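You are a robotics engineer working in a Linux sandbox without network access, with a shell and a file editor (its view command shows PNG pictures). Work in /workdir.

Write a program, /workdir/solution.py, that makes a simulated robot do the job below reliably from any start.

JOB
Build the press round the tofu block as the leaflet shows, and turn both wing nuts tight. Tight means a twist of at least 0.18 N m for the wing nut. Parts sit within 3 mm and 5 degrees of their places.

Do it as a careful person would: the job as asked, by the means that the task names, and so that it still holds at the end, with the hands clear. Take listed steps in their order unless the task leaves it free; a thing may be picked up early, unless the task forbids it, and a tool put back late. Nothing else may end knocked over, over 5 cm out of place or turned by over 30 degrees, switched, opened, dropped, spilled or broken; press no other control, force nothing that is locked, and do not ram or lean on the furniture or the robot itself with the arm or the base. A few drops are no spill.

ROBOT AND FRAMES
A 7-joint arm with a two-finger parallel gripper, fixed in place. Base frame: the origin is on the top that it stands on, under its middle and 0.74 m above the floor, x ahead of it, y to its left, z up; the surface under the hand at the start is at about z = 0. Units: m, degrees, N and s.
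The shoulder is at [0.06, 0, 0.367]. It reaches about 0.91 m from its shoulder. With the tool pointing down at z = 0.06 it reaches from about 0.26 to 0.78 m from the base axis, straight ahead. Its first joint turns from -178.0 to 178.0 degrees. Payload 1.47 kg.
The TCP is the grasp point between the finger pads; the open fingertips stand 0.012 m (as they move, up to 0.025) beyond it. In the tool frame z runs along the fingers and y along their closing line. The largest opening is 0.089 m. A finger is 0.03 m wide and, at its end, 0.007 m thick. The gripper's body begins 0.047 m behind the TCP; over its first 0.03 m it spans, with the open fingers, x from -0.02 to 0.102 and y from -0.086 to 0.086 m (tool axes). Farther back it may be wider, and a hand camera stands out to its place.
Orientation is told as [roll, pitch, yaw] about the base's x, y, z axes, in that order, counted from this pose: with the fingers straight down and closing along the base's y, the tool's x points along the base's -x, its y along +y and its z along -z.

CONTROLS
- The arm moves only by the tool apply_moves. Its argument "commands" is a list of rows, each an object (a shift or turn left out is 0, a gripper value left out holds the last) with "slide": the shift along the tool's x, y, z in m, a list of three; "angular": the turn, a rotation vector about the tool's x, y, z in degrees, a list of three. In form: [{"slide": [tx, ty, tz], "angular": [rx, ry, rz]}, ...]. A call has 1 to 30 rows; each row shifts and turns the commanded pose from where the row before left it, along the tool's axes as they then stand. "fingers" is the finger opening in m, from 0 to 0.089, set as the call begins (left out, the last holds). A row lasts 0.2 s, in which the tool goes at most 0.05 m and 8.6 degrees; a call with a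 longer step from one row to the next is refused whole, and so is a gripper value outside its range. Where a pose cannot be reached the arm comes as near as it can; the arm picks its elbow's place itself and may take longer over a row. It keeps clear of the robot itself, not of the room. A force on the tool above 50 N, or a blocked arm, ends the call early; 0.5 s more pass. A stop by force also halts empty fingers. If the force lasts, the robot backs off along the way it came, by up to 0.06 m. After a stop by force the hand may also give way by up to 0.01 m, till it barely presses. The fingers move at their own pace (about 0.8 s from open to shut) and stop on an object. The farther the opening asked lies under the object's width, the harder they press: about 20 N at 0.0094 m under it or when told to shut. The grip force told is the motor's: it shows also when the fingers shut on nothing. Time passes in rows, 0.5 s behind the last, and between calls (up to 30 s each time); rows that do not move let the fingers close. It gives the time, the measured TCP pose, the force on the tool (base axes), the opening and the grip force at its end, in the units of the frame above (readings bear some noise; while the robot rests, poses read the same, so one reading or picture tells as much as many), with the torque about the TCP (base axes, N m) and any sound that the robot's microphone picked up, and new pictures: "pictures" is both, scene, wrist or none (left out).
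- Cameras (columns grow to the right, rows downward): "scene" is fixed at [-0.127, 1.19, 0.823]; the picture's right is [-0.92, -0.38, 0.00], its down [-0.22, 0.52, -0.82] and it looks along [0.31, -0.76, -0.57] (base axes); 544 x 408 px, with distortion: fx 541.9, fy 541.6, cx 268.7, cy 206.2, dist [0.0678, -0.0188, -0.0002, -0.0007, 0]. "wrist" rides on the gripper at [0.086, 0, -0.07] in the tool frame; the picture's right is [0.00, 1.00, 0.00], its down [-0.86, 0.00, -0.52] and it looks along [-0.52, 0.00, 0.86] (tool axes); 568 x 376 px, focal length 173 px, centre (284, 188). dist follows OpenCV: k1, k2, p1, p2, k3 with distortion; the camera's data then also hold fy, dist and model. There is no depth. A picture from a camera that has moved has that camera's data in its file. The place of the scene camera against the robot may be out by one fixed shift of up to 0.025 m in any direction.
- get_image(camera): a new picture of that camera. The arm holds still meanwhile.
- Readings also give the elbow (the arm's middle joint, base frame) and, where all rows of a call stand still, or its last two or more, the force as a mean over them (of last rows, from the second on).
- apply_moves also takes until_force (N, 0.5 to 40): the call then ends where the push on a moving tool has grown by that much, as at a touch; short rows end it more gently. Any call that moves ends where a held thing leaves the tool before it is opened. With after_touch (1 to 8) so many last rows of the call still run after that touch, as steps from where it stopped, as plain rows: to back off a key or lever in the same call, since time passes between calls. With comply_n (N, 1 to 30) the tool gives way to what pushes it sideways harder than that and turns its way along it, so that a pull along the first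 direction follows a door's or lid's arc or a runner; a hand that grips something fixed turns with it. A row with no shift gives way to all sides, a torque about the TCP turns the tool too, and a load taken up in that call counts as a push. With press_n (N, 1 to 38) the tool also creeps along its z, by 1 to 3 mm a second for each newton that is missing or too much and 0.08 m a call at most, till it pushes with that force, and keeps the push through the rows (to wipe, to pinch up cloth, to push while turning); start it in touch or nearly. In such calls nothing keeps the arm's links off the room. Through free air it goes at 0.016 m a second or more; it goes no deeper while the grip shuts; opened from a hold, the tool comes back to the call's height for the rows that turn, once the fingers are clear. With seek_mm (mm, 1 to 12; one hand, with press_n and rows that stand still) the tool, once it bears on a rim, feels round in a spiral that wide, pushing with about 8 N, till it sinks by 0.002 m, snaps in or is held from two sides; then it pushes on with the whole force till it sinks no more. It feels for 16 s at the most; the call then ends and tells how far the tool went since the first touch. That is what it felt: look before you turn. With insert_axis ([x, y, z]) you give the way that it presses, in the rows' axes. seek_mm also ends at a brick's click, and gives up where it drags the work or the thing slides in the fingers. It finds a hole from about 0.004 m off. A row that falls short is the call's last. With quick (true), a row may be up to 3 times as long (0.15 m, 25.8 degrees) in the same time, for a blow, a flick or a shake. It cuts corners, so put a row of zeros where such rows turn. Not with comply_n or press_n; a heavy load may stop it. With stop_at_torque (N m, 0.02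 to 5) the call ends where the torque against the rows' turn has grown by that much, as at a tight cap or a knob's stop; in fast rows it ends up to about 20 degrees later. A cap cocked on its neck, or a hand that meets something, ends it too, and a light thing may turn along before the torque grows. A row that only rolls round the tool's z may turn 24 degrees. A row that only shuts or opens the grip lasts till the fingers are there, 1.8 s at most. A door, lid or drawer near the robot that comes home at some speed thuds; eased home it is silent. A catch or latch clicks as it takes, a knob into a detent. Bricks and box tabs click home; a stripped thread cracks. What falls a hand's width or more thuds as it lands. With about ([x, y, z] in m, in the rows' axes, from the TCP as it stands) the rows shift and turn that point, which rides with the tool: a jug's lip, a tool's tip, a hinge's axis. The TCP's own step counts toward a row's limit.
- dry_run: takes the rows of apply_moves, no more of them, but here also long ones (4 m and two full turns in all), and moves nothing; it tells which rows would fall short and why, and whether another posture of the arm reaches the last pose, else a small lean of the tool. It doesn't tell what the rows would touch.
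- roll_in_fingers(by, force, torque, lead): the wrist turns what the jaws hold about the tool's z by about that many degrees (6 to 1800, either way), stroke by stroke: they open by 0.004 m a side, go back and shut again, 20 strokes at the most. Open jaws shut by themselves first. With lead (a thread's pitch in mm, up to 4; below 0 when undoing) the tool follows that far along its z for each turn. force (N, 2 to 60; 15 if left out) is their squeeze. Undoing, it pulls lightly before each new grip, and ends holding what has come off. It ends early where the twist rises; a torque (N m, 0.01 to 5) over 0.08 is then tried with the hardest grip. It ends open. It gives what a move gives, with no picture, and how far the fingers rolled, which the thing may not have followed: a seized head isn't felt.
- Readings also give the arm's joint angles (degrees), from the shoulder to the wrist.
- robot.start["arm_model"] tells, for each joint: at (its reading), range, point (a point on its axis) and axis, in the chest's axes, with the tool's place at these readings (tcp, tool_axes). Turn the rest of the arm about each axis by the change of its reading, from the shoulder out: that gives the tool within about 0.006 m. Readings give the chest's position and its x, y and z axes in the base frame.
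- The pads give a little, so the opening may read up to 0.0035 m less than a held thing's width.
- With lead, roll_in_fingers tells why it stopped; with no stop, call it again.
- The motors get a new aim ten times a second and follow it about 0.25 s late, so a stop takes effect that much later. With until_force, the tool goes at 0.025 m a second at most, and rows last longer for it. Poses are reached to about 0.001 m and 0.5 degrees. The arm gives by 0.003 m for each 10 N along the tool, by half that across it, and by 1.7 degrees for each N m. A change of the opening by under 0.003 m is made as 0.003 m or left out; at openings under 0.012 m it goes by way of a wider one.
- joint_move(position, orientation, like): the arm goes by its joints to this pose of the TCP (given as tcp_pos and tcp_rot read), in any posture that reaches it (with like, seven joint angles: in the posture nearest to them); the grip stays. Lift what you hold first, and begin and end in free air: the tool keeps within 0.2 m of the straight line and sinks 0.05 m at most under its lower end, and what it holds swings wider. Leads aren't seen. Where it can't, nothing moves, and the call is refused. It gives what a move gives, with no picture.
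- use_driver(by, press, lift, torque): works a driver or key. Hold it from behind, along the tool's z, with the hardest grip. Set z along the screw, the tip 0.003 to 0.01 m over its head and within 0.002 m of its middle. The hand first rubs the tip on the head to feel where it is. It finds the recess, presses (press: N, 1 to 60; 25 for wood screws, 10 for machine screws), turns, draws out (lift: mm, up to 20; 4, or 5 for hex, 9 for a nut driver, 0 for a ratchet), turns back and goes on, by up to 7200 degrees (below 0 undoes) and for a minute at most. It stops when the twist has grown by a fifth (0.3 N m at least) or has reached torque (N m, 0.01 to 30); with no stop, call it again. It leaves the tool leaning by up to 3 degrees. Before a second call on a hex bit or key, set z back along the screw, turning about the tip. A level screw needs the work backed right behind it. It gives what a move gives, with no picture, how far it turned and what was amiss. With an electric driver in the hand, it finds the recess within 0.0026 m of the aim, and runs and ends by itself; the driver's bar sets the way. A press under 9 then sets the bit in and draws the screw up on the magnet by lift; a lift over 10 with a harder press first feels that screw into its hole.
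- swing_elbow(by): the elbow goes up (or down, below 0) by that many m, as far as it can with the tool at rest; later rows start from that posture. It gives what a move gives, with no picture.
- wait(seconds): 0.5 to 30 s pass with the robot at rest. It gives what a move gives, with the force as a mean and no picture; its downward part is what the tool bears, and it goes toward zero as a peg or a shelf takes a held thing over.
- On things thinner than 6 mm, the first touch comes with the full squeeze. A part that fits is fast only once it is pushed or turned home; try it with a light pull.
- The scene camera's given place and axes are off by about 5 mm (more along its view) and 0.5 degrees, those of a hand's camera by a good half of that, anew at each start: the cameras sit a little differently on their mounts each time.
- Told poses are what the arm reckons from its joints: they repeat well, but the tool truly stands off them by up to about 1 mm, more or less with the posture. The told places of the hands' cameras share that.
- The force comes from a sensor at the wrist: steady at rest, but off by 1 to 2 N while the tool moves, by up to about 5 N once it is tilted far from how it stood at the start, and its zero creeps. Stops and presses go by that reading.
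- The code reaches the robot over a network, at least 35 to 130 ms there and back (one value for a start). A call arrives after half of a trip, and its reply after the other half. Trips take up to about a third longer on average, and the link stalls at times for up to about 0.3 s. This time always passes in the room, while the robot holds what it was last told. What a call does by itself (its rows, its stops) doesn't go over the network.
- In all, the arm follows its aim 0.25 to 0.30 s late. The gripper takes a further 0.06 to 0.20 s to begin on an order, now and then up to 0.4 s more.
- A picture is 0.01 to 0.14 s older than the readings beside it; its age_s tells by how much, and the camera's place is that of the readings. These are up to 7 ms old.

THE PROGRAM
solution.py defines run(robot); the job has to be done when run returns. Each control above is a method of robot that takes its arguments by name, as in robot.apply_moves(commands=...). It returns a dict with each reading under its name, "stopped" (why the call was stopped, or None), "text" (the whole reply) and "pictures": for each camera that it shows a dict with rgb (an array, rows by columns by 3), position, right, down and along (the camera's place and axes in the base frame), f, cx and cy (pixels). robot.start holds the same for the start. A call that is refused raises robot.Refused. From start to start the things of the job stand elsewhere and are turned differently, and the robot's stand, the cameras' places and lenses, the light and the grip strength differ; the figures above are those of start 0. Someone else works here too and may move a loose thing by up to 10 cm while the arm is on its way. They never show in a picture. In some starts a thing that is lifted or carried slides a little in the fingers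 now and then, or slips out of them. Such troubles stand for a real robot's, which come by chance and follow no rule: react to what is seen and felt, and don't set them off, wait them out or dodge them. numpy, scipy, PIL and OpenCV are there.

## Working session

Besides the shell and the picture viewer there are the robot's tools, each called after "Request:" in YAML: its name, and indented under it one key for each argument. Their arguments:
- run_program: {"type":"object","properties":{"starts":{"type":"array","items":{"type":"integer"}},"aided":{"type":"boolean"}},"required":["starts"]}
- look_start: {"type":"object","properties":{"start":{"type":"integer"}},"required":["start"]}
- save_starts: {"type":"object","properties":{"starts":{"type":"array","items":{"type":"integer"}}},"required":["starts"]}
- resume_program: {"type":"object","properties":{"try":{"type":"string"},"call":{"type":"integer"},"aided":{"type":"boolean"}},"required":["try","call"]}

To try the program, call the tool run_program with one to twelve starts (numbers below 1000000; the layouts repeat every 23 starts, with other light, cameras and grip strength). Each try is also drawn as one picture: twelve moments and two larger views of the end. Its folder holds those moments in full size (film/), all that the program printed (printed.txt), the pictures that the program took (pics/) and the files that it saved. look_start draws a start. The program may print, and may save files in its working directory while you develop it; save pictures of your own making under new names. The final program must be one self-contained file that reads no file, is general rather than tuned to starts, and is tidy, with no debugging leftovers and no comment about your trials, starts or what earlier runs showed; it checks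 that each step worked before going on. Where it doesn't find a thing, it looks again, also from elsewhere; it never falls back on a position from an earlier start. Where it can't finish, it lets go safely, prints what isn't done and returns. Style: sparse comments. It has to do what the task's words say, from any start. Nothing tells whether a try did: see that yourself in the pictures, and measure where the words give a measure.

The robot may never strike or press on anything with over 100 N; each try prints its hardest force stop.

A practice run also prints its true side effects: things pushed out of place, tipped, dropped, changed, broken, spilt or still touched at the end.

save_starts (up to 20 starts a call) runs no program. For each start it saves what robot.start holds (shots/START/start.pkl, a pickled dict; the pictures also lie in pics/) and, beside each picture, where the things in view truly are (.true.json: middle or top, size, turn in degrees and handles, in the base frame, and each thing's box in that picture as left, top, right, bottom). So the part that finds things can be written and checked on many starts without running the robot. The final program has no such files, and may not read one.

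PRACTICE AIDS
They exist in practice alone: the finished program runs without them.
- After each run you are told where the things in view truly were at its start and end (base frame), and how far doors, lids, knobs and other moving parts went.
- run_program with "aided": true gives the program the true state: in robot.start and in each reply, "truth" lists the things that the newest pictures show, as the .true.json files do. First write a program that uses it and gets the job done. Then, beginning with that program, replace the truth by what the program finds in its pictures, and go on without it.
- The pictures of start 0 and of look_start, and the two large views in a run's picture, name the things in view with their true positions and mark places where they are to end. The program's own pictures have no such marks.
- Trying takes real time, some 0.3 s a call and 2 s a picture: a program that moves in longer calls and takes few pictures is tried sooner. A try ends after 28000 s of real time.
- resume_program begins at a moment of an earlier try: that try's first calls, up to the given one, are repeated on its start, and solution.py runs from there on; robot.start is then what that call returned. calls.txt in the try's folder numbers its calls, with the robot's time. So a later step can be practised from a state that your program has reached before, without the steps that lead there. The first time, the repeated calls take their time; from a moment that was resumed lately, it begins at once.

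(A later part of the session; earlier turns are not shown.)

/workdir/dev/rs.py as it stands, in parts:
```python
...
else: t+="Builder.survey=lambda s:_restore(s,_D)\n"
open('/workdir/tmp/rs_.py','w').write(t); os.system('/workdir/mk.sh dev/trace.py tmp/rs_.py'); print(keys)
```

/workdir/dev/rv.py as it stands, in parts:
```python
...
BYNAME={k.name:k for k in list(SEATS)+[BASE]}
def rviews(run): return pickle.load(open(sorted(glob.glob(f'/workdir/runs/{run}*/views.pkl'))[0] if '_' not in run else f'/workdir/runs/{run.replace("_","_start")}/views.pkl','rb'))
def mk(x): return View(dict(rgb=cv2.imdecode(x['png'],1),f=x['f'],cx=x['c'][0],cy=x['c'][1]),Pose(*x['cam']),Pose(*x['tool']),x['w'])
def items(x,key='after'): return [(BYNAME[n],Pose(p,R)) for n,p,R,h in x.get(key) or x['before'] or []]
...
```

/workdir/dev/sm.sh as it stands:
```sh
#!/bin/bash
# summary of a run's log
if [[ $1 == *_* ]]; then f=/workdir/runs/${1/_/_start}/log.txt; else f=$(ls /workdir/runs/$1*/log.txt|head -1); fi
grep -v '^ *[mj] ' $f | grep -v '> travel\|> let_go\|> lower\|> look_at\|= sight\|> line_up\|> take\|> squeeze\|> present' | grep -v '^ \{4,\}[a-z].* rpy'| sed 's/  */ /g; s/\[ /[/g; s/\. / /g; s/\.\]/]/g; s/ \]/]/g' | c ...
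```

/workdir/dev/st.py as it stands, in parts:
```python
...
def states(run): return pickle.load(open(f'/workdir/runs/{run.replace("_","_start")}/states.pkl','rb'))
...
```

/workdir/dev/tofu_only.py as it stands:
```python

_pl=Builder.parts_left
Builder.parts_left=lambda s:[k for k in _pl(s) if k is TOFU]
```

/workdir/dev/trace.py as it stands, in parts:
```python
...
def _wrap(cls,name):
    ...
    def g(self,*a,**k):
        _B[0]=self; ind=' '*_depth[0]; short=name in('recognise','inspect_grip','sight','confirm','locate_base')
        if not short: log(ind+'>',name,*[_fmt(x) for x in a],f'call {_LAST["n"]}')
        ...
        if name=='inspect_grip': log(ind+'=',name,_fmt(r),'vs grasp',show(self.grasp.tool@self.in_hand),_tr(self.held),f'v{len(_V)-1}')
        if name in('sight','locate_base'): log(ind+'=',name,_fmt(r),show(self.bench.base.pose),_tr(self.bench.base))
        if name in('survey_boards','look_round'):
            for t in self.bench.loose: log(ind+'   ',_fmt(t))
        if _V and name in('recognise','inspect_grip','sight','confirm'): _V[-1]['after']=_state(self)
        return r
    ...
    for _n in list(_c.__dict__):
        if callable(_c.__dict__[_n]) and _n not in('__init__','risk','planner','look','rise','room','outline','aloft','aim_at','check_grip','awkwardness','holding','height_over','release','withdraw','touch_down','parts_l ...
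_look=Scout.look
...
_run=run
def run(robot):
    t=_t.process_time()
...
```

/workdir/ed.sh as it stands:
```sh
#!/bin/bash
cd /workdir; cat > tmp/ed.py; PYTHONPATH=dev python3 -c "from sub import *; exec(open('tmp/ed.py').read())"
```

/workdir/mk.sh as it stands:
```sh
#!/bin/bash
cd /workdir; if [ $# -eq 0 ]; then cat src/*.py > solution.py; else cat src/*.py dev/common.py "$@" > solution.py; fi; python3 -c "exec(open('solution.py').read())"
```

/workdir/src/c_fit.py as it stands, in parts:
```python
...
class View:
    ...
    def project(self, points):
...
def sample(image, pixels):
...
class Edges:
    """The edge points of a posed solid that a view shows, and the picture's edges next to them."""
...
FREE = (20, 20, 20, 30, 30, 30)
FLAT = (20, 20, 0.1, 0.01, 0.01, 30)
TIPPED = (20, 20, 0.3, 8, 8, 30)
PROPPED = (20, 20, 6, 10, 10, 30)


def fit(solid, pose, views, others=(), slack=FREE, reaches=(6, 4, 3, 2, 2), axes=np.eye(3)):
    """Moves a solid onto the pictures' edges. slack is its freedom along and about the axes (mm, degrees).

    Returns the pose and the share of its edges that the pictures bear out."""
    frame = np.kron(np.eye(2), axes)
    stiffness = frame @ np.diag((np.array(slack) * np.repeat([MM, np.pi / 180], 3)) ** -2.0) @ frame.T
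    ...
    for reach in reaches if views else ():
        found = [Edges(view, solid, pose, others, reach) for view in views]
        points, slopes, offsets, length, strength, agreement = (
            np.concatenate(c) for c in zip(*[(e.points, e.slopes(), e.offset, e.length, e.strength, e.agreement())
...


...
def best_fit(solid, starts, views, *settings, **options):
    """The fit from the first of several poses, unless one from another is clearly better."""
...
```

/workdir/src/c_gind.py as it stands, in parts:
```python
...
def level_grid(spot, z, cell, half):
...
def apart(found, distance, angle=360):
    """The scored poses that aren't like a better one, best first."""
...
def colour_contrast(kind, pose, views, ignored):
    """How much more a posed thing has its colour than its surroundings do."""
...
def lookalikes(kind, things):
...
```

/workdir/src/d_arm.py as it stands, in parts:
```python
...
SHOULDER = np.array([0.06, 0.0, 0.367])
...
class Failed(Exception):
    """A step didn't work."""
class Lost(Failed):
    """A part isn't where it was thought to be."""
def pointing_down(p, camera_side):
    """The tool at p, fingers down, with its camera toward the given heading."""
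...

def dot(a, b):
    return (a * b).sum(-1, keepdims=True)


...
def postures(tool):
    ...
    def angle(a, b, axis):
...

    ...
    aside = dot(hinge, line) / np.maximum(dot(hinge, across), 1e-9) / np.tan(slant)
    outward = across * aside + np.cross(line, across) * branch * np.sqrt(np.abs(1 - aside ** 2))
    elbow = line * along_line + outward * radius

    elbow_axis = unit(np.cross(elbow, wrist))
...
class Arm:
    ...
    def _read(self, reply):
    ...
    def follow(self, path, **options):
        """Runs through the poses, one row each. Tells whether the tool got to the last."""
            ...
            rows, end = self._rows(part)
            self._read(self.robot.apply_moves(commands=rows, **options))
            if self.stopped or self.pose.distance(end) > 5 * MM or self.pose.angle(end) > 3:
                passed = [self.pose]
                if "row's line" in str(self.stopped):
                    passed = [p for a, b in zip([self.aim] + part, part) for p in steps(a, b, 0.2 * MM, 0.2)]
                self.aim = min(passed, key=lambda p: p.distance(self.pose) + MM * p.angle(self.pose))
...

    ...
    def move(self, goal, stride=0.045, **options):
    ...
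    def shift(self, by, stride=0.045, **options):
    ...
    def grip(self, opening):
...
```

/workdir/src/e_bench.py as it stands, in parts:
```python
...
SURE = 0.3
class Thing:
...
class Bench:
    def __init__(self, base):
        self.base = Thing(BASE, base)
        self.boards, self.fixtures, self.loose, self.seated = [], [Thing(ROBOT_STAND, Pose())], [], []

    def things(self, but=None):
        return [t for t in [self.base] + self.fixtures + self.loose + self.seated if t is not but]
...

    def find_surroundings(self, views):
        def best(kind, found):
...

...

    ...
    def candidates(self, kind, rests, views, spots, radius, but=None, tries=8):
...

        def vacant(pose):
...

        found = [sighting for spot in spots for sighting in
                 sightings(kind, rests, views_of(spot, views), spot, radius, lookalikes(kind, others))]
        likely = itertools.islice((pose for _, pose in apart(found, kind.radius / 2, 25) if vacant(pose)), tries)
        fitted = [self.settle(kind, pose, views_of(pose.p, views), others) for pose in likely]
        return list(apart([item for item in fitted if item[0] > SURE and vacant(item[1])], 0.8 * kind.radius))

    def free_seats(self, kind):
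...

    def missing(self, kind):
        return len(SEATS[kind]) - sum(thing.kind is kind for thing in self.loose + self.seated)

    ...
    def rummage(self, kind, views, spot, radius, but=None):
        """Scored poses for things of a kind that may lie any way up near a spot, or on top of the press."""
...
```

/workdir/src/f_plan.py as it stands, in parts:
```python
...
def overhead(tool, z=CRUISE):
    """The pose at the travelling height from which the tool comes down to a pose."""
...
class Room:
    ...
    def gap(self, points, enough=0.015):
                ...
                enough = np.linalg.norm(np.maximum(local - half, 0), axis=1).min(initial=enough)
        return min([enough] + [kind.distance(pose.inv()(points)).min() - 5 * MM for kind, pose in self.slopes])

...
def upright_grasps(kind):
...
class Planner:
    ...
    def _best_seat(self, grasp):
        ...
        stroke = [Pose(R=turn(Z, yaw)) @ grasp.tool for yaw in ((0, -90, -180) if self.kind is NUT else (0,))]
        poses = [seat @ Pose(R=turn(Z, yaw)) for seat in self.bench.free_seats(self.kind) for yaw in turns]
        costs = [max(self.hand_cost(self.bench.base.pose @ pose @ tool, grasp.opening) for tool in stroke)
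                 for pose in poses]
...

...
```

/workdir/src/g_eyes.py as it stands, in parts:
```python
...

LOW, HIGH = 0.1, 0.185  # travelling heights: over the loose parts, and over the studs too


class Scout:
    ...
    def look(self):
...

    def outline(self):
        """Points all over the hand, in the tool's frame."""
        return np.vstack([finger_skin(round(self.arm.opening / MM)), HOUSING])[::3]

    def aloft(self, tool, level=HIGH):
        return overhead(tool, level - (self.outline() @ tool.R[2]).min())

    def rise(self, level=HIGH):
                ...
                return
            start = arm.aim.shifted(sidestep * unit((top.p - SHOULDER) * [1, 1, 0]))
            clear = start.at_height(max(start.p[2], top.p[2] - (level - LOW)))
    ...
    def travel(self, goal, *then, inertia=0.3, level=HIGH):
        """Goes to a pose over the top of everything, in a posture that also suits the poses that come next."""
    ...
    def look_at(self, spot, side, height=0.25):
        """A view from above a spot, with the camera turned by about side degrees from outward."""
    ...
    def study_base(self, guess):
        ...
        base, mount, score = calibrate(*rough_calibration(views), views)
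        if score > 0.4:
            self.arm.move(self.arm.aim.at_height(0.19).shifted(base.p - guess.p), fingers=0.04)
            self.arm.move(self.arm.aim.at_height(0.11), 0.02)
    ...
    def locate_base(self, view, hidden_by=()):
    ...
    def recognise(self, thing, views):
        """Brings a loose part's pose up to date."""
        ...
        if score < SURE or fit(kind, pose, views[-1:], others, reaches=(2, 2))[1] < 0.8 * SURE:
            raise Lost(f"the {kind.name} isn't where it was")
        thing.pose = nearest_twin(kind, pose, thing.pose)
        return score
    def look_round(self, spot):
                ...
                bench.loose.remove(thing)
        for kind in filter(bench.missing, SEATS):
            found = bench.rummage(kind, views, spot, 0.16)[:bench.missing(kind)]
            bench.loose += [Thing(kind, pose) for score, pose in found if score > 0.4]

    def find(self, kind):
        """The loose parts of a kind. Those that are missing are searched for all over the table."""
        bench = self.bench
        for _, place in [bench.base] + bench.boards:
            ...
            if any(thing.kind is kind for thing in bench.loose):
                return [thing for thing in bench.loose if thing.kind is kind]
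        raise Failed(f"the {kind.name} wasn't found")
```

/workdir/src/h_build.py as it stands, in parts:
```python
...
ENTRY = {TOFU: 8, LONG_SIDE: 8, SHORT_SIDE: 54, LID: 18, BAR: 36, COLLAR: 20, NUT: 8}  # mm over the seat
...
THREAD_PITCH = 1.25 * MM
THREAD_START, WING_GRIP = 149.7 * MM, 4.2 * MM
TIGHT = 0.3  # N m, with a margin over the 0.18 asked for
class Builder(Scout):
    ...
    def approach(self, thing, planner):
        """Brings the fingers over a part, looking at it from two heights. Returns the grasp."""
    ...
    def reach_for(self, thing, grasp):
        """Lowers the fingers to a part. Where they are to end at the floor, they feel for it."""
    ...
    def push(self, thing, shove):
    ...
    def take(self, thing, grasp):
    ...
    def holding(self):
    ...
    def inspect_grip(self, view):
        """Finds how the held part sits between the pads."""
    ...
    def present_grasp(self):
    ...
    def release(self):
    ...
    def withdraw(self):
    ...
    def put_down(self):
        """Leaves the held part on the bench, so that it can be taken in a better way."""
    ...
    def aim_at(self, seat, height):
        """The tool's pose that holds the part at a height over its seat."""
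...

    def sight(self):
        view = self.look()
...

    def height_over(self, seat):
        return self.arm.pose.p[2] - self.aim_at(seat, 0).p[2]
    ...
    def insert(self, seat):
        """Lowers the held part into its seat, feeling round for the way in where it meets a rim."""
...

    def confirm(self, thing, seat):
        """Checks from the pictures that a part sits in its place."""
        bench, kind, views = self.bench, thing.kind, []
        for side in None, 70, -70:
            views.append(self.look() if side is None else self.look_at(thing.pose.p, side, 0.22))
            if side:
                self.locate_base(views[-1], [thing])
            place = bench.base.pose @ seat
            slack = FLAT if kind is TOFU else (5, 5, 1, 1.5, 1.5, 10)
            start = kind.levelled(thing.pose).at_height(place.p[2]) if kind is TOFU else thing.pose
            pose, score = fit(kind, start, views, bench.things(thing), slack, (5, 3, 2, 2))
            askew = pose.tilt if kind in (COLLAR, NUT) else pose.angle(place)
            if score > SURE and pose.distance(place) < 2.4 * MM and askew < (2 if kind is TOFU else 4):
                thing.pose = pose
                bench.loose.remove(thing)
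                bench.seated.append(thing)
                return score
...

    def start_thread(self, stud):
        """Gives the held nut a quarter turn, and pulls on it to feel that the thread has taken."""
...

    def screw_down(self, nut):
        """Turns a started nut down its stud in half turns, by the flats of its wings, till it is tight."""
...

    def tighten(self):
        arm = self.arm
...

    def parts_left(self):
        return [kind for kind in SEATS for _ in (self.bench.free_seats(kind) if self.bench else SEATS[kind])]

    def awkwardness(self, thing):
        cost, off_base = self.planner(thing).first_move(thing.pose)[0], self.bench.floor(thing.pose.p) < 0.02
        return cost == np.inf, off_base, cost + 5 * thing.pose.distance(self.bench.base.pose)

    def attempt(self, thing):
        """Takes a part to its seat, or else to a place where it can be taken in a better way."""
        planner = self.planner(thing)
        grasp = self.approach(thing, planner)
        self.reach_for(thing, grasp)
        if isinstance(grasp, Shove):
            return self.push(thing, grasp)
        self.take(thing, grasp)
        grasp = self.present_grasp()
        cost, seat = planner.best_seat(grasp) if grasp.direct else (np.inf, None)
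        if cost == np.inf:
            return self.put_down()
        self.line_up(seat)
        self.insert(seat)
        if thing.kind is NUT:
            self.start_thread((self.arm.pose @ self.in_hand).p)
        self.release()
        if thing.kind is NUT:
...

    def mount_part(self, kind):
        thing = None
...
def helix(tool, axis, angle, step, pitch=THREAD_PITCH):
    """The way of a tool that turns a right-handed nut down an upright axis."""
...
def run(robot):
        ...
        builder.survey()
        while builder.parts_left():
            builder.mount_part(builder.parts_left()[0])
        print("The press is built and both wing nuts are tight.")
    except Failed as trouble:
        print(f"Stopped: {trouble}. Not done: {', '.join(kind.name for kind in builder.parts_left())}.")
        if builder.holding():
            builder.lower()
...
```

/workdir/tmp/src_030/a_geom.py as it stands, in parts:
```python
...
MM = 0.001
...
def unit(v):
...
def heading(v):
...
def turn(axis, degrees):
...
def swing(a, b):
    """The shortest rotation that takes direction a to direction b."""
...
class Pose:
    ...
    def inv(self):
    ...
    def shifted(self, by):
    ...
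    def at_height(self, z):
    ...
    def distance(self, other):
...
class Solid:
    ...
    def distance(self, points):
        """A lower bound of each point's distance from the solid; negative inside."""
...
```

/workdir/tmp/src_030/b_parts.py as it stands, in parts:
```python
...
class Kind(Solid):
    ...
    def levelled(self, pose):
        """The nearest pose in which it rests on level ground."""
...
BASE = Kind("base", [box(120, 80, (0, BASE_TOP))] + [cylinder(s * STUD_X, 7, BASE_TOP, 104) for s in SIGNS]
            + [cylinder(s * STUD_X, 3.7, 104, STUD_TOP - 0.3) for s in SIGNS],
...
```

```bash
cd /workdir; cp -r src tmp/src_036; ./ed.sh <<'E'
sub('c_fit','''def fit(solid, pose, views, others=(), slack=FREE, reaches=(6, 4, 3, 2, 2), axes=np.eye(3)):
    """Moves a solid onto the pictures' edges. slack is its freedom along and about the axes (mm, degrees).

    Returns the pose and the share of its edges that the pictures bear out."""
''','''def fit(solid, pose, views, others=(), slack=FREE, reaches=(6, 4, 3, 2, 2), axes=np.eye(3), riders=()):
    """Moves a solid, with the things that ride on it, onto the pictures' edges.

    slack is its freedom along and about the axes (mm, degrees).
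    Returns the pose and the share of the edges that the pictures bear out."""
''')
sub('c_fit','''        found = [Edges(view, solid, pose, others, reach) for view in views]
''','''        group = [(solid, pose)] + [(kind, pose @ offset) for kind, offset in riders]
        found = [Edges(view, *member, [*others, *group[:i], *group[i + 1:]], reach)
                 for view in views for i, member in enumerate(group)]
''')
sub('d_arm','''def dot(a, b):''','''def outward(p):
    return unit((p - SHOULDER) * [1, 1, 0])


def dot(a, b):''')
sub('d_arm','''    outward = across * aside + np.cross(line, across) * branch * np.sqrt(np.abs(1 - aside ** 2))
    elbow = line * along_line + outward * radius
''','''    spoke = across * aside + np.cross(line, across) * branch * np.sqrt(np.abs(1 - aside ** 2))
    elbow = line * along_line + spoke * radius
''')
sub('d_arm','''            self._read(self.robot.apply_moves(commands=rows, **options))
''','''            try:
                self._read(self.robot.apply_moves(commands=rows, **options))
            except self.robot.Refused as reason:
                raise Failed(f"the robot refused a move ({reason})") from reason
''')
sub('f_plan','''        return min([enough] + [kind.distance(pose.inv()(points)).min() - 5 * MM for kind, pose in self.slopes])''',
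'''        margins = 5 * MM + points[:, 2] / 5
        return min([enough] + [(kind.distance(pose.inv()(points)) - margins).min() for kind, pose in self.slopes])''')
sub('g_eyes','''        return overhead(tool, level - (self.outline() @ tool.R[2]).min())
''','''        above = overhead(tool, level - (self.outline() @ tool.R[2]).min())
        return above.shifted(outward(above.p) * max(0, SELF_MARGIN - ROBOT_STAND.distance(above(self.hand())).min()))
''')
sub('g_eyes','''    def outline(self):
        """Points all over the hand, in the tool's frame."""
        return np.vstack([finger_skin(round(self.arm.opening / MM)), HOUSING])[::3]
''','''    def hand(self):
        return np.vstack([finger_skin(round(self.arm.opening / MM)), HOUSING])[::3]

    def outline(self):
        """Points all over the hand and its load, in the tool's frame."""
        return self.hand()
''')
sub('g_eyes','''and over the studs too
''','''and over the studs too
SELF_MARGIN = 0.05  # how far the robot keeps the hand from its stand when it moves by the joints
''')
sub('g_eyes','sidestep * unit((top.p - SHOULDER) * [1, 1, 0])','sidestep * outward(top.p)')
sub('g_eyes','if score > 0.4:\n            self.arm.move','if score > 0.55:\n            self.arm.move')
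E
grep -h "= confirm" runs/03[04]*/log.txt | awk '{print $3}' | sort -n | head -12 | tr '\n' ' '; cat > dev/t36.py <<'E'
from st import *
from rv import *
for r in ['030_1','030_2','030_4','034_13','034_16','034_17','034_20','034_22']:
    V=rviews(r); B0=items(V[14])[0][1]; out=[]
    for i,x in enumerate(V):
        if not x['before']: continue
        I=[(BYNAME[n],Pose(p,R),h) for n,p,R,h in x.get('after') or x['before']]; B=I[0][1]
        held=[(k,p) for k,p,h in I if h]
        if not held or held[0][0] not in(COLLAR,NUT,BAR): continue
        loc=(B.inv()@held[0][1]).p
        if abs(loc[1])>0.01 or not 0.13<loc[2]<0.165: continue
        seated=[(k,p) for k,p,h in I[1:] if not h and any((B.inv()@p).distance(s)<0.003 for s in SEATS[k])]
        v=mk(x); riders=[(k,B.inv()@p) for k,p in seated]; pt=np.array([loc[0],0,0.14])
        a,sa=fit(BASE,B,[v],seated+held,FLAT,(4,3,2,2)); b,sb=fit(BASE,B,[v],held,FLAT,(4,3,2,2),riders=riders)
        f=lambda P:((P(pt)-B0(pt))@v.tool.R*1000)[:2].round(1)
        print(r,i,held[0][0].name[:3],f(a),round(sa,2),f(b),round(sb,2))
E
cd dev; python3 t36.py
```

```text
0.5362 0.5632 0.6348 0.6504 0.6512 0.6514 0.6573 0.6599 0.6796 0.6822 0.695 0.702 030_1 63 bar [-0.1 -0.4] 0.69 [-0.1 -0.5] 0.62
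030_1 69 col [-0.6 -0.4] 0.75 [-0.5 -0.6] 0.71
030_1 76 col [1.5 0.8] 0.61 [1.2 0.3] 0.61
030_1 86 win [ 1.3 -2.1] 0.63 [ 1.8 -2.1] 0.65
030_1 101 win [ 0.2 -1.5] 0.81 [-1.9 -1.5] 0.58
030_2 63 bar [-0.  0.] 0.77 [-0.9 -0.1] 0.71
030_2 69 col [-0.9 -0.4] 0.77 [-1.1 -0.7] 0.78
030_2 84 col [ 1.2 -0.5] 0.78 [ 1.2 -1. ] 0.77
030_2 115 win [ 0.4 -1.4] 0.58 [ 0.1 -1.9] 0.62
030_2 134 win [0.5 0. ] 0.67 [ 0.4 -0.6] 0.61
030_4 55 bar [-0.6 -0.3] 0.88 [-0.3 -0.2] 0.76
030_4 61 col [-0.9  0.2] 0.76 [-0.8  0.3] 0.76
030_4 71 col [-1.   0.8] 0.78 [-1.   0.8] 0.75
030_4 82 win [ 0.5 -0.6] 0.78 [ 0.1 -0.7] 0.65
030_4 200 win [-0.1  0.6] 0.66 [0.4 1. ] 0.68
034_13 57 bar [-1.9  1.1] 0.76 [-1.6  0.8] 0.77
034_13 64 col [-1.5 -0.4] 0.76 [-1.7 -0.3] 0.75
034_13 70 col [-1.3  0.5] 0.63 [-1.8  0.2] 0.71
034_13 86 win [-0.7 -1.8] 0.72 [-0.8 -1.8] 0.66
034_13 96 win [-0.1 -0.7] 0.7 [-0.1 -0.4] 0.67
034_16 57 bar [-0.1 -0. ] 0.63 [-1.  -0.1] 0.59
034_16 63 col [-0.3  0.1] 0.56 [-0.6 -0.1] 0.63
034_16 70 col [0.7 0.2] 0.49 [ 0.5 -0.3] 0.62
034_17 77 bar [0.4 0.1] 0.8 [0.2 0. ] 0.74
034_17 83 col [-0.7 -0.5] 0.8 [-0.5 -0.7] 0.78
034_17 89 col [0.4 1.4] 0.66 [0.1 1. ] 0.68
034_17 100 win [-2.4 -1.3] 0.84 [-2.2 -1.2] 0.69
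034_17 115 win [-0.7  1.9] 0.78 [-1.1  1.5] 0.7
034_20 56 bar [0. 0.] 0.71 [0.2 0.2] 0.68
034_20 62 col [-0.8 -1.1] 0.74 [-0.9 -1.3] 0.67
034_20 68 col [-0.3 -1.6] 0.69 [-0.1 -1.5] 0.67
034_20 82 win [ 0.9 -0.9] 0.62 [ 0.9 -0.9] 0.62
034_20 96 win [0.2 1.1] 0.56 [-0.  1.] 0.6
034_22 59 bar [ 0.1 -0.2] 0.8 [ 0.  -0.2] 0.72
034_22 65 col [-0.6  0.4] 0.67 [-0.9  0.3] 0.69
034_22 71 col [-0.1 -0.4] 0.64 [ 0.3 -0.4] 0.71
034_22 82 win [-0.8  0. ] 0.74 [-0.7 -0.2] 0.69
034_22 108 win [ 0.5 -0.5] 0.6 [ 0.8 -0.6] 0.65
```

```bash
cd /workdir; ./ed.sh <<'E'
sub('c_fit','''        group = [(solid, pose)] + [(kind, pose @ offset) for kind, offset in riders]
        found = [Edges(view, *member, [*others, *group[:i], *group[i + 1:]], reach)
                 for view in views for i, member in enumerate(group)]
''','''        found = [edges for view in views for edges in edges_of_group(view, solid, pose, riders, others, reach)]
''')
sub('c_fit','''def robust_step(''','''def edges_of_group(view, solid, pose, riders, others, reach):
    group = [(solid, pose)] + [(kind, pose @ offset) for kind, offset in riders]
    return [Edges(view, *member, [*others, *group[:i], *group[i + 1:]], reach) for i, member in enumerate(group)]


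def robust_step(''')
sub('c_gind','''def sightings(kind,''','''def press_sightings(base, riders, views):
    """For each turn of the base, the shift that best lays its edges and its riders' on the pictures' edges."""
    shifts, yaws, scores = level_grid(0 * X, 0, 4 * MM, 30).reshape(-1, 1, 3), range(-30, 31, 3), 0
    for view in views:
        found = edges_of_group(view, BASE, base, riders, (), 1)
        points, normals = (np.vstack(column)[::4] for column in zip(*[(e.points, e.normals) for e in found]))
        slope = np.dstack(np.gradient(cv2.GaussianBlur(view.colours[..., 2], (0, 0), 1))[::-1])
        across = (dot(sample(slope, view.project((points - base.p) @ turn(Z, -yaw) + base.p + shifts)), normals)
                  for yaw in yaws)
        scores = scores + np.array([np.minimum(np.abs(values), 0.04).mean((1, 2)) for values in across])
    for yaw, row in zip(yaws, scores):
        yield row.max(), Pose(base.p + shifts[row.argmax(), 0], turn(Z, yaw) @ base.R)


def sightings(kind,''')
sub('e_bench','''    def move_base(self, pose):
''','''    def riders(self):
        return [(kind, self.base.pose.inv() @ pose) for kind, pose in self.seated]

    def fit_press(self, starts, views, hidden_by=()):
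        """Finds the press by all its parts, then the base's exact pose by its own edges."""
        pose, score = best_fit(BASE, starts, views, hidden_by, FLAT, (5, 3, 2, 2), riders=self.riders())
        return fit(BASE, pose.at_height(0), views, [*self.seated, *hidden_by], FLAT, (3, 2, 2))[0], score

    def move_base(self, pose):
''')
cut('g_eyes','    def locate_base(','    def recognise(','''    def locate_base(self, view, hidden_by=()):
        bench, base = self.bench, self.bench.base.pose
        starts = [base @ Pose(8 * MM * way) for way in (0 * X, X, -X, Y, -Y)]
        pose, score = bench.fit_press(starts, [view], hidden_by)
        if score < 0.45:
            views = [self.look_at(base.p, side, 0.28) for side in (-80, 80)]
            guesses = itertools.islice(apart(press_sightings(base, bench.riders(), views), 5 * MM, 2), 5)
            pose, score = bench.fit_press([base, *map(second, guesses)], views)
        if score < SURE:
            raise Failed("the base isn't where it was")
        bench.move_base(pose)
        return score

''')
E
cat > dev/t36.py <<'E'
from st import *
from rv import *
import time
rng=np.random.default_rng(1)
for r in ['030_1','034_16','034_17','034_22']:
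    V=rviews(r); S=states(r); n=0
    for i,x in enumerate(V[:-1]):
        if not x['before']: continue
        I=[(BYNAME[n],Pose(p,R),h) for n,p,R,h in x.get('after') or x['before']]; B=I[0][1]
        held=[(k,p) for k,p,h in I if h]
        b=Bench(B); b.seated=[Thing(k,p) for k,p,h in I[1:] if not h and any((B.inv()@p).distance(s)<0.003 for s in SEATS[k])]
        near=lambda x:np.linalg.norm((x['cam'][0]-B.p)[:2])<0.12 and x['tool'][0][2]>0.215
        if near(x) and near(V[i+1]) and not held and n<3:
            n+=1; vs=[mk(x),mk(V[i+1])]; out=[]; t=time.time()
            for k in range(3):
                base=Pose(B.p+np.append(rng.uniform(-0.07,0.07,2),0),turn(Z,rng.uniform(-20,20))@B.R); b.move_base(base)
                guesses = itertools.islice(apart(press_sightings(base, b.riders(), vs), 5 * MM, 2), 5)
                pose, score = b.fit_press([base, *map(second, guesses)], vs); out.append((round(pose.distance(B)*1000,1),round(score,2)))
            print(r,i,len(b.seated),'search',np.array(out).T.tolist(),round(time.time()-t))
        elif held and np.linalg.norm((held[0][1].p-B.p)[:2])<0.11 and r in('034_16','034_22'):
            v=mk(x); out=[]; t=time.time()
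            for d in (0*X,0.01*X,0.01*Y,0.02*X,-0.03*X):
                base=B@Pose(d); b.move_base(base)
                pose,score=b.fit_press([base @ Pose(8 * MM * way) for way in (0 * X, X, -X, Y, -Y)],[v],held); out.append((round(pose.distance(B)*1000),round(score*100)))
            print(r,i,len(b.seated),*[f'{a}:{c}' for a,c in out],round(time.time()-t))
E
cd dev; export OMP_NUM_THREADS=1 OPENBLAS_NUM_THREADS=1; python3 t36.py
```

```text
030_1 20 0 search [[2.0, 2.0, 2.0], [0.48, 0.48, 0.48]] 7
034_16 18 0 0:64 0:64 0:63 13:48 31:40 0
034_16 19 0 0:70 0:70 0:70 12:51 29:31 0
034_16 24 1 0:77 0:77 0:77 11:50 20:44 1
034_16 25 1 0:67 0:66 0:66 11:43 30:28 1
034_16 30 2 0:67 0:67 0:67 12:43 28:41 1
034_16 31 2 0:56 0:56 0:55 28:37 30:30 1
034_16 36 3 0:66 0:66 0:66 11:44 30:37 2
034_16 37 3 0:62 0:62 0:62 10:42 29:35 2
034_16 42 4 0:66 0:66 0:66 20:34 30:39 2
034_16 43 4 0:67 0:67 0:67 12:39 28:39 2
034_16 48 5 0:60 0:60 0:60 17:36 31:35 2
034_16 49 5 0:61 0:62 0:61 20:40 30:37 2
034_16 51 6 search [[1.2, 1.1, 1.1], [0.63, 0.63, 0.63]] 16
034_16 56 6 0:62 0:62 0:62 13:51 29:47 2
034_16 57 6 0:59 0:58 0:59 19:45 31:43 2
034_16 62 7 0:63 0:63 0:63 20:43 33:38 2
034_16 63 7 0:63 0:63 0:63 20:39 38:40 3
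034_16 69 8 0:65 0:65 0:65 10:51 30:46 3
034_16 70 8 0:62 0:62 0:62 10:47 29:44 2
034_16 75 8 search [[0.6, 0.6, 0.8], [0.57, 0.57, 0.57]] 14
034_16 76 8 search [[0.8, 0.8, 0.7], [0.6, 0.6, 0.6]] 17
034_22 18 0 0:79 0:79 0:79 21:48 30:48 0
034_22 19 0 0:78 0:78 0:78 21:52 30:41 0
034_22 24 1 0:76 0:76 0:76 21:43 29:41 1
034_22 25 1 0:69 0:69 0:70 12:52 30:34 1
034_22 30 2 0:71 0:71 0:71 19:44 29:43 1
034_22 31 2 0:66 0:65 0:66 19:39 30:37 1
034_22 36 3 0:75 0:75 0:75 11:51 30:46 2
034_22 37 3 0:70 0:70 0:70 18:44 31:42 2
034_22 42 4 0:70 0:70 0:70 20:38 31:40 2
034_22 43 4 0:69 0:69 0:69 17:39 28:41 2
034_22 52 5 0:65 0:65 0:65 10:39 28:33 2
034_22 53 5 0:67 0:67 0:67 21:37 29:38 2
034_22 58 6 0:76 0:76 0:76 19:50 30:57 2
034_22 59 6 0:72 0:72 0:72 19:52 32:56 2
034_22 64 7 0:70 0:70 0:70 8:54 29:48 2
034_22 65 7 0:68 0:69 0:69 9:51 29:41 3
034_22 70 8 0:69 0:69 0:69 18:53 28:48 3
034_22 71 8 0:71 0:70 0:70 21:52 28:48 3
034_22 81 9 0:65 0:65 0:65 16:41 27:37 4
034_22 82 9 0:69 0:69 0:69 18:43 30:41 3
034_22 107 10 0:68 0:68 0:68 20:51 29:49 4
034_22 108 10 0:65 0:65 0:65 18:49 26:45 4
```

```bash
cd /workdir; ./ed.sh <<'E'
cut('g_eyes','    def locate_base(','    def recognise(','''    def track_base(self, view, hidden_by=()):
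        starts = [self.bench.base.pose @ Pose(8 * MM * way) for way in (0 * X, X, -X, Y, -Y)]
        return self.bench.fit_press(starts, [view], hidden_by)

    def search_base(self):
        bench, base = self.bench, self.bench.base.pose
        for sides in (-80, 80), (-30, 30, 120):
            views = [self.look_at(base.p, side, 0.28) for side in sides]
            guesses = itertools.islice(apart(press_sightings(base, bench.riders(), views), 5 * MM, 2), 5)
            if bench.fit_press([base, *map(second, guesses)], views) > SURE:
                return
        raise Failed("the base isn't where it was")

''')
cut('e_bench','    def fit_press(','    def find_surroundings(','''    def fit_press(self, starts, views, hidden_by=()):
        """Follows the press by all its parts, then by the base's own edges. Returns how sure that is."""
        pose, score = best_fit(BASE, starts, views, hidden_by, FLAT, (5, 3, 2, 2), riders=self.riders())
        if score > SURE:
            self.move_base(pose.at_height(0))
            self.move_base(fit(*self.base, views, [*self.seated, *hidden_by], FLAT, (3, 2, 2))[0])
        return score

    def move_base(self, pose):
        for thing, (_, offset) in zip(self.seated, self.riders()):
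            thing.pose = pose @ offset
        self.base.pose = pose

''')
sub('e_bench','''        self.boards, self.fixtures, self.loose, self.seated = [], [Thing(ROBOT_STAND, Pose())], [], []
''','''        self.boards, self.fixtures, self.loose, self.seated = [], [Thing(ROBOT_STAND, Pose())], [], []
        self.phantoms = []  # things that seemed to be there, but weren't from close by
''')
sub('e_bench','''        found = [sighting for spot in spots for sighting in
''','''        def credit(pose):
            return 0.7 ** sum(other is kind and place.distance(pose) < 0.015 for other, place in self.phantoms)

        found = [sighting for spot in spots for sighting in
''')
sub('e_bench','''        return list(apart([item for item in fitted if item[0] > SURE and vacant(item[1])], 0.8 * kind.radius))
''','''        credible = [(score * credit(pose), pose) for score, pose in fitted if score > SURE and vacant(pose)]
        return list(apart(credible, 0.8 * kind.radius))
''')
sub('e_bench','''    def missing(self, kind):
''','''    def seats_under(self, thing):
        """The free seat in which a part sits, if any. A nut may be anywhere on its thread."""
        kind, pose = thing.kind, self.base.pose.inv() @ thing.pose
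        if kind is NUT:
            pose = pose.shifted(-Z * np.clip(pose.p[2] - SEATS[NUT][0].p[2], 0, 0.008))
        seats = [nearest_twin(kind, seat, pose) for seat in self.free_seats(kind) if seat.distance(pose) < 2.4 * MM]
        return [seat for seat in seats if (pose.tilt if kind is NUT else pose.angle(seat)) < (2 if kind is TOFU else 4)]

    def fit_in_seat(self, kind, seat, views, but=None):
        """How sure it is that a part sits in or near a seat, and its pose."""
        others, starts = self.things(but), [self.base.pose @ seat]
        if kind is NUT:
            starts = [starts[0] @ Pose(lift * MM * Z, turn(Z, yaw)) for lift in (0, 3, 7) for yaw in range(0, 180, 20)]
        elif but:
            starts.append(kind.levelled(but.pose).at_height(seat.p[2]))
        pose, score = best_fit(kind, starts, views, others, FLAT if kind is TOFU else SEATED, (5, 3, 2, 2))
        return score, pose

    def missing(self, kind):
''')
sub('c_fit','''PROPPED = (20, 20, 6, 10, 10, 30)
''','''PROPPED = (20, 20, 6, 10, 10, 30)
SEATED = (5, 5, 1, 1.5, 1.5, 10)
''')
E
cat > dev/t37.py <<'E'
from st import *
from rv import *
import collections
R=collections.defaultdict(list)
for r in ['030_1','030_2','030_4','034_13','034_16','034_17','034_20','034_22']:
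    V=rviews(r)
    for i,x in enumerate(V):
        if not x['before']: continue
        I=[(BYNAME[n],Pose(p,R_),h) for n,p,R_,h in x.get('after') or x['before']]; B=I[0][1]
        if any(h for k,p,h in I) or np.linalg.norm((x['tool'][0]-B.p)[:2])>0.14: continue
        b=Bench(B); b.seated=[Thing(k,p) for k,p,h in I[1:] if any((B.inv()@p).distance(s)<0.003 for s in SEATS[k])]
        b.seated.sort(key=lambda t:list(SEATS).index(t.kind)); v=mk(x)
        def t(k,s,tag):
            sc,p=b.fit_in_seat(k,s,[v]); R[k.name,tag].append((round(sc*100),round(100*colour_contrast(k,p,[v],lookalikes(k,b.things()))),len(b.seats_under(Thing(k,p)))))
        for k in [k for k in SEATS if b.free_seats(k)][:1]:
            if r!='034_16' or i<70:
                for s in b.free_seats(k): t(k,s,'empty')
        if b.seated:
            th=b.seated.pop(); t(th.kind,min(b.free_seats(th.kind),key=(B.inv()@th.pose).distance),'there')
for k in sorted(R): print(*k,*[f'{a}/{b}{"*" if c else ""}' for a,b,c in sorted(R[k],reverse=k[1]=='empty')[:14]])
E
cd dev; export OMP_NUM_THREADS=1 OPENBLAS_NUM_THREADS=1; time python3 t37.py
```

```text
bar empty 30/1* 30/-4* 28/0* 28/-7* 26/-3 24/0* 23/-1 22/-3* 22/-4* 22/-6* 21/5* 20/-5* 18/3*
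bar there 75/37* 76/21* 77/26* 78/21* 79/22* 81/25* 82/13* 85/17* 85/30* 86/32*
collar empty 68/45 66/50 48/2 48/0* 42/3* 40/0* 38/-2* 36/8 35/3* 34/2 32/2* 32/-1* 30/5 30/0
collar there 0/0* 0/0* 0/0* 0/0* 0/0* 0/0* 0/0* 0/0* 0/0* 0/0* 0/0* 0/0* 0/0* 0/0*
lid empty 47/0 43/31 40/12* 39/8* 37/8* 33/8* 32/7* 30/5
lid there 47/70 69/29* 70/42* 72/65* 73/63* 75/56* 75/70* 78/61 79/66 80/50* 83/59 89/46 91/63*
long side empty 89/59* 55/0 53/-1* 51/-3* 45/-1* 43/-1* 41/-1* 40/-1* 39/0* 39/-2* 36/-1* 35/-5* 33/-2* 33/-3*
long side there 76/66* 77/25* 77/27* 81/28* 82/33* 85/50* 85/54* 85/66* 86/25* 86/57* 86/64* 87/42* 87/61* 87/62*
short side empty 64/1* 52/0* 45/0* 44/1* 42/0* 42/0* 38/-1* 35/0* 35/-1* 33/-1* 32/1* 32/0* 31/0* 31/0*
short side there 72/28* 74/25* 76/24* 79/11* 79/17* 79/32* 79/44* 82/24* 82/30* 82/52* 84/11* 85/10* 86/11* 90/63*
tofu empty 62/29 59/36 58/25 49/37 43/27
tofu there 49/65* 57/73* 63/83* 66/71* 68/82* 69/68* 70/77* 73/81 79/69* 84/57* 86/67* 87/84*
wing nut empty 45/3 37/28 37/19* 37/7* 34/17 32/13* 31/16 29/22 28/17* 27/22 27/19* 26/21 23/13* 22/21*
wing nut there 57/56* 65/58* 66/55* 69/34* 72/38* 73/42* 76/51* 77/52* 78/31* 80/35* 82/37* 82/52* 83/19* 83/39*
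real	0m21.614s
user	0m19.380s
sys	0m0.240s
```

```bash
cd /workdir; for k in tofu lid; do for r in 030_1 030_2 030_4 034_13 034_16 034_17 034_20 034_22; do dev/sm.sh $r | sed -n "/mount_part $k/,/= confirm/p" | tail -1; done; done; for r in 030_1 030_2 030_4 034_13 034_17 034_20 034_22; do dev/sm.sh $r | grep "= confirm" | tail -2; done
```

```text
 = confirm 0.7876 [-0.5 0.4 45.9] rpy [-0 0 -0.4] TRUE d [-0 0.3 -0.3] yaw 88.0 tilt 0 v28
 = confirm 0.6504 [-0.6 -0.9 46] rpy [0 -0 179.3] TRUE d [1 -1.7 0] yaw -136.0 tilt 0 v20
 = confirm 0.6599 [-0.4 0.9 46] rpy [0 0 -0.1] TRUE d [0 1 -0.2] yaw -13.0 tilt 0 v20
 = confirm 0.6573 [0.7 -0.5 45.9] rpy [0 -0 0] TRUE d [0.3 0.3 -0.1] yaw -87.0 tilt 0 v20
 = confirm 0.8698 [0.9 0.6 46] rpy [0 -0 179.9] TRUE d [-0 0.3 -0.1] yaw -88.0 tilt 0 v20
 = confirm 0.8547 [-0.9 0.7 45.9] rpy [0 0 179.4] TRUE d [-0.7 -0.6 -0.2] yaw 91.0 tilt 0 v24
 = confirm 0.5632 [0.4 -1.4 46] rpy [0 0 -179.3] TRUE d [-2.7 1.2 0.1] yaw 85.0 tilt 0 v20
 = confirm 0.837 [0.1 -0.3 46.1] rpy [-0 0 -179.6] TRUE d [0.9 1.1 0] yaw -136.0 tilt 0 v20
 = confirm 0.7258 [0.4 -0.4 83.9] rpy [1.1 0 -0] TRUE d [1.2 0.1 -0.1] yaw -92.0 tilt 0 v58
 = confirm 0.7443 [-0.4 -0.5 83.4] rpy [-0.9 -0.7 180] TRUE d [-0.4 -0.6 -0.5] yaw 45.0 tilt 0 v58
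 = confirm 0.7414 [0.1 0 83] rpy [0.2 -0.9 -0.2] TRUE d [-0.4 -1.4 -0.9] yaw -13.0 tilt 0 v50
 = confirm 0.7279 [-0.9 -1.1 84] rpy [0.2 -0.7 -0.1] TRUE d [1.4 -0.6 -0.1] yaw -88.0 tilt 0 v52
 = confirm 0.6512 [0.7 -1.5 85.2] rpy [-0.4 0.1 0] TRUE d [0.9 0.8 1.2] yaw 92.0 tilt 0 v52
 = confirm 0.702 [0.8 -1.5 84.4] rpy [-0.7 -1.3 -179.6] TRUE d [1 0 0.5] yaw 91.0 tilt 0 v72
 = confirm 0.6348 [-0.1 -0.7 83.7] rpy [1.5 1.2 0.2] TRUE d [0.9 -0.2 -0.3] yaw -95.0 tilt 0 v51
 = confirm 0.6796 [0.5 -0.6 83.6] rpy [0.1 0.4 0.3] TRUE d [0.4 0.9 -0.4] yaw -136.0 tilt 0 v54
 = confirm 0.7936 [98.9 0.7 143] rpy [1.3 0.3 8.7] TRUE d [-0.5 -0.5 0] yaw 98.0 tilt 0 v87
 = confirm 0.7882 [-99.1 -0.4 142.9] rpy [-0.6 0.2 -153.7] TRUE d [0.4 0.3 -0.1] yaw -66.0 tilt 0 v102
 = confirm 0.803 [98.3 0.6 143.2] rpy [0.2 0.2 10.8] TRUE d [0 0 0.2] yaw 57.0 tilt 0 v116
 = confirm 0.7429 [-98.8 0.2 142.9] rpy [-0.2 -0.5 9.5] TRUE d [0.2 0.8 -0.1] yaw 55.0 tilt 0 v135
 = confirm 0.8202 [-99.7 0.3 143.1] rpy [0.5 0 -170.7] TRUE d [0.1 0.2 0.1] yaw 178.0 tilt 0 v83
 = confirm 0.8237 [97.4 0.1 143] rpy [0.4 -0.4 -131.8] TRUE d [0.8 0.3 -0] yaw 36.0 tilt 0 v201
 = confirm 0.8297 [99.4 0.5 143.3] rpy [-0.1 0.1 6.1] TRUE d [0.5 0.8 0.2] yaw -81.0 tilt 0 v87
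 = confirm 0.8547 [-98.1 -0.4 142.9] rpy [0.3 -0 -11.8] TRUE d [0.3 0.9 -0] yaw 82.0 tilt 0 v97
 = confirm 0.7772 [99.4 0.7 143.1] rpy [0.4 -0.1 -8.6] TRUE d [0.2 -0.3 0.1] yaw -95.0 tilt 0 v101
 = confirm 0.8179 [-99 -0.1 143.4] rpy [0 0.4 -99.7] TRUE d [0.6 -0.9 0.4] yaw -8.0 tilt 0 v116
 = confirm 0.8 [99 0.6 143.3] rpy [1.2 0.1 -0.7] TRUE d [-0.1 0.4 0.2] yaw 86.0 tilt 0 v83
 = confirm 0.7643 [-98 0.7 143.2] rpy [0.4 0.3 -59.4] TRUE d [0.5 0.7 0.2] yaw 28.0 tilt 0 v97
 = confirm 0.7496 [98.9 0.9 143.3] rpy [0.4 0.1 -9.4] TRUE d [0.1 0.9 0.3] yaw 38.0 tilt 0 v83
 = confirm 0.7353 [-98.2 -0 143] rpy [0.4 -0.1 -36.9] TRUE d [1.2 0.2 0] yaw -171.0 tilt 0 v109
```

```bash
cd /workdir; ./ed.sh <<'E'
cut('e_bench','    def seats_under(','    def missing(','''    def parts_left(self):
        return [kind for kind in SEATS for _ in self.free_seats(kind)]

    def seats_under(self, thing):
        """The free seat in which a part sits, if any. A nut may be anywhere on its thread."""
        kind, pose = thing.kind, self.base.pose.inv() @ thing.pose
        distance, angle = (2.4 * MM, 2) if kind is TOFU else (2.8 * MM, 4)
        if kind is NUT:
            pose = Pose(pose.p - Z * np.clip(pose.p[2] - SEATS[NUT][0].p[2], 0, 8 * MM), swing(Z, pose.z))
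        return [seat for seat in self.free_seats(kind)
                if seat.distance(pose) < distance and seat.angle(nearest_twin(kind, pose, seat)) < angle]

    def fit_in_seat(self, kind, seat, views, thing=None):
        """How sure it is that a part sits in or near a seat, and its pose."""
        others, starts = self.things(thing), [self.base.pose @ seat]
        if kind is NUT:
            starts = [starts[0] @ Pose(lift * MM * Z, turn(Z, yaw)) for lift in (0, 3, 7) for yaw in range(0, 180, 20)]
        if thing:
            starts += [kind.levelled(thing.pose).at_height(seat.p[2])] + [thing.pose] * (kind is not TOFU)
        pose, score = best_fit(kind, starts, views, others, FLAT if kind is TOFU else SEATED, (5, 3, 2, 2))
        contrast = colour_contrast(kind, pose, views, lookalikes(kind, others))
        return score * np.sqrt(np.clip(contrast / 0.25, 0, 1)), pose

''')
sub('g_eyes','''        for kind in filter(bench.missing, SEATS):
            found = bench.rummage(kind, views, spot, 0.16)[:bench.missing(kind)]
            bench.loose += [Thing(kind, pose) for score, pose in found if score > 0.4]
''','''        for kind in filter(bench.missing, SEATS):
            found = bench.rummage(kind, views, spot, 0.16)
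            if kind is bench.parts_left()[0]:
                seated = [bench.fit_in_seat(kind, seat, views) for seat in bench.free_seats(kind)]
                found = list(apart(found + [(score + 0.1, pose) for score, pose in seated if score > 0.45], 0.02))
            bench.loose += [Thing(kind, pose) for score, pose in found[:bench.missing(kind)] if score > 0.4]
''')
sub('g_eyes','''                return [thing for thing in bench.loose if thing.kind is kind]
        raise''','''                return [thing for thing in bench.loose if thing.kind is kind]
        if bench.phantoms:
            bench.phantoms.clear()
            return self.find(kind)
        raise''')
sub('g_eyes','''            raise Lost(f"the {kind.name} isn't where it was")
''','''            bench.phantoms.append(Thing(*thing))
            raise Lost(f"the {kind.name} isn't where it was")
''')
sub('f_plan','''        poses = [seat @ Pose(R=turn(Z, yaw)) for seat in self.bench.free_seats(self.kind) for yaw in turns]
''','''        seats = self.bench.seats_under(self.thing) or self.bench.free_seats(self.kind)
        poses = [seat @ Pose(R=turn(Z, yaw)) for seat in seats for yaw in turns]
''')
cut('h_build','    def sight(self):','    def height_over(','''    def carry(self, seat):
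        kind = self.held.kind
        home = self.target = self.aim_at(seat, 0)
        above = self.aloft(self.aim_at(seat, ENTRY[kind] * MM + 0.03), LOW)
        self.travel(above, *(half_turn(home) if kind is NUT else [home]), inertia=1.5 if kind is TOFU else 0.1,
                    level=LOW)

    def come_close(self, seat):
        if self.arm.aim.angle(self.aim_at(seat, 0)) > 25:
            self.travel(self.aloft(self.aim_at(seat, 0)), self.aim_at(seat, 0))
        self.arm.move(self.aim_at(seat, 0).at_height(self.arm.aim.p[2] - 0.01), 0.02)
        self.arm.move(self.aim_at(seat, (ENTRY[self.held.kind] + 7) * MM), 5 * MM, until_force=5)

    def line_up(self, seat, least=0.58):
        """Brings the held part to just over the place where it meets the press, looking at both on the way."""
        for step in self.carry, self.come_close:
            step(seat)
            view = self.look()
            self.inspect_grip(view)
            if self.track_base(view, [self.held]) < least:
                self.search_base()
                return self.line_up(seat, 0)

''')
cut('h_build','    def confirm(','    def start_thread(','''    def confirm(self, thing, seat):
        """Checks from the pictures that a part sits in its place."""
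        bench, views = self.bench, []
        for side in None, 70, -70:
            views.append(self.look_at(thing.pose.p, side, 0.22) if side else self.look())
            if side:
                self.track_base(views[-1], [thing])
            score, pose = bench.fit_in_seat(thing.kind, seat, views, thing)
            if score > 0.4 and bench.seats_under(Thing(thing.kind, pose)) and pose.p[2] < seat.p[2] + 2.5 * MM:
                thing.pose = pose
                bench.loose.remove(thing)
                bench.seated.append(thing)
                return score
        raise Failed(f"the {thing.kind.name} doesn't sit right")

''')
cut('h_build','    def screw_down(','    def tighten(','''    def screw_down(self, nut, side):
        """Turns a started nut down its stud by the flats of its wings till it is tight.

        Each half turn begins with the camera toward the heading side."""
        arm, done = self.arm, (side - heading(nut.pose.x) + 20) % 180 - 20
        start = pointing_down(nut.pose.p + (WING_GRIP + fingertip(0)) * Z, side - done)
        for _ in range(20):
            arm.follow(helix(arm.aim, start.p, -((heading(start.x) - heading(arm.aim.x) + 170) % 360 - 170), 20, 0))
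            arm.move(start, 0.01)
            arm.grip(0)
            if arm.opening > 8 * MM:
                start = start.shifted(1.5 * MM * Z)
            elif not arm.follow(helix(start, start.p, 180 - done, 4), stop_at_torque=0.08) and self.tighten():
                nut.pose = Pose(nut.pose.p, turn(Z, heading(arm.pose.x)))
                return arm.grip(CLEAR_OF_WINGS)
            else:
                done = (side - heading(arm.aim.x) + 20) % 180 - 20
                start = pointing_down(arm.aim.p, side - done)
            drag = arm.force
            arm.grip(CLEAR_OF_WINGS)
            start = start.shifted((drag - arm.force) * [1, 1, 0] * 0.07 * MM)
        raise Failed("the wing nut doesn't come tight")

''')
cut('h_build','    def parts_left(','    def awkwardness(','')
cut('h_build','    def attempt(','    def mount_part(','''    def finish(self, thing, seat, side):
        if thing.kind is NUT:
            self.screw_down(thing, side)
        self.withdraw()
        self.confirm(thing, seat)

    def attempt(self, thing):
        """Takes a part to its seat, or else to a place where it can be taken in a better way."""
        planner = self.planner(thing)
        if self.bench.seats_under(thing):
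            grasp = upright_grasps(thing.kind)[0]
            seat = planner.best_seat(grasp)[1]
            home = self.target = self.bench.base.pose @ seat @ grasp.tool
            self.travel(self.aloft(home), *half_turn(home) * (thing.kind is NUT))
            self.arm.grip(CLEAR_OF_WINGS)
            return self.finish(thing, seat, heading(home.x))
        grasp = self.approach(thing, planner)
        self.reach_for(thing, grasp)
        if isinstance(grasp, Shove):
            return self.push(thing, grasp)
        self.take(thing, grasp)
        grasp = self.present_grasp()
        cost, seat = planner.best_seat(grasp) if grasp.direct else (np.inf, None)
        if cost == np.inf:
            return self.put_down()
        self.line_up(seat)
        self.insert(seat)
        side = heading(self.arm.aim.x)
        if thing.kind is NUT:
            self.start_thread()
        else:
            self.release()
        self.finish(thing, seat, side)

''')
cut('h_build','    def start_thread(','    def screw_down(','''    def start_thread(self):
        """Gives the held nut a quarter turn, pulls on it to feel that the thread has taken, and lets it go."""
        arm, nut = self.arm, self.held
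        arm.follow(helix(arm.aim, (arm.pose @ self.in_hand).p, 90, 10), press_n=3)
        arm.aim = arm.pose
        if arm.shift(3 * MM * Z, 0.3 * MM, until_force=2.5) or not self.holding():
            raise Failed("the wing nut didn't take the thread")
        self.release()
        nut.pose = nut.pose.at_height(THREAD_START)

''')
sub('h_build','THREAD_START, WING_GRIP = 149.7 * MM, 4.2 * MM','THREAD_START, WING_GRIP, CLEAR_OF_WINGS = 149.7 * MM, 4.2 * MM, 54 * MM')
sub('h_build','''def run(robot):''','''def half_turn(tool):
    return [tool @ Pose(R=turn(Z, angle)) for angle in (0, 90, 180)]


def run(robot):''')
sub('h_build','''        while builder.parts_left():
            builder.mount_part(builder.parts_left()[0])
''','''        while builder.bench.parts_left():
            builder.mount_part(builder.bench.parts_left()[0])
''')
sub('h_build','''        print(f"Stopped: {trouble}. Not done: {', '.join(kind.name for kind in builder.parts_left())}.")
''','''        left = builder.bench.parts_left() if builder.bench else SEATS
        print(f"Stopped: {trouble}. Not done: {', '.join(kind.name for kind in left)}.")
''')
sub('dev/trace.py',"'sight','confirm','locate_base')","'confirm','track_base')")
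sub('dev/trace.py',"if name in('sight','locate_base')","if name in('search_base','track_base')")
sub('dev/trace.py',"'inspect_grip','sight','confirm'): _V","'inspect_grip','track_base','confirm'): _V")
sub('dev/trace.py',"'outline','aloft'","'outline','hand','carry','come_close','finish','aloft'")
sub('dev/tofu_only.py',"_pl=Builder.parts_left\nBuilder","_pl=Bench.parts_left\nBench")
sub('dev/sm.sh',"= sight","= track_base")
E
./mk.sh dev/trace.py
```

```text
(no output)
```

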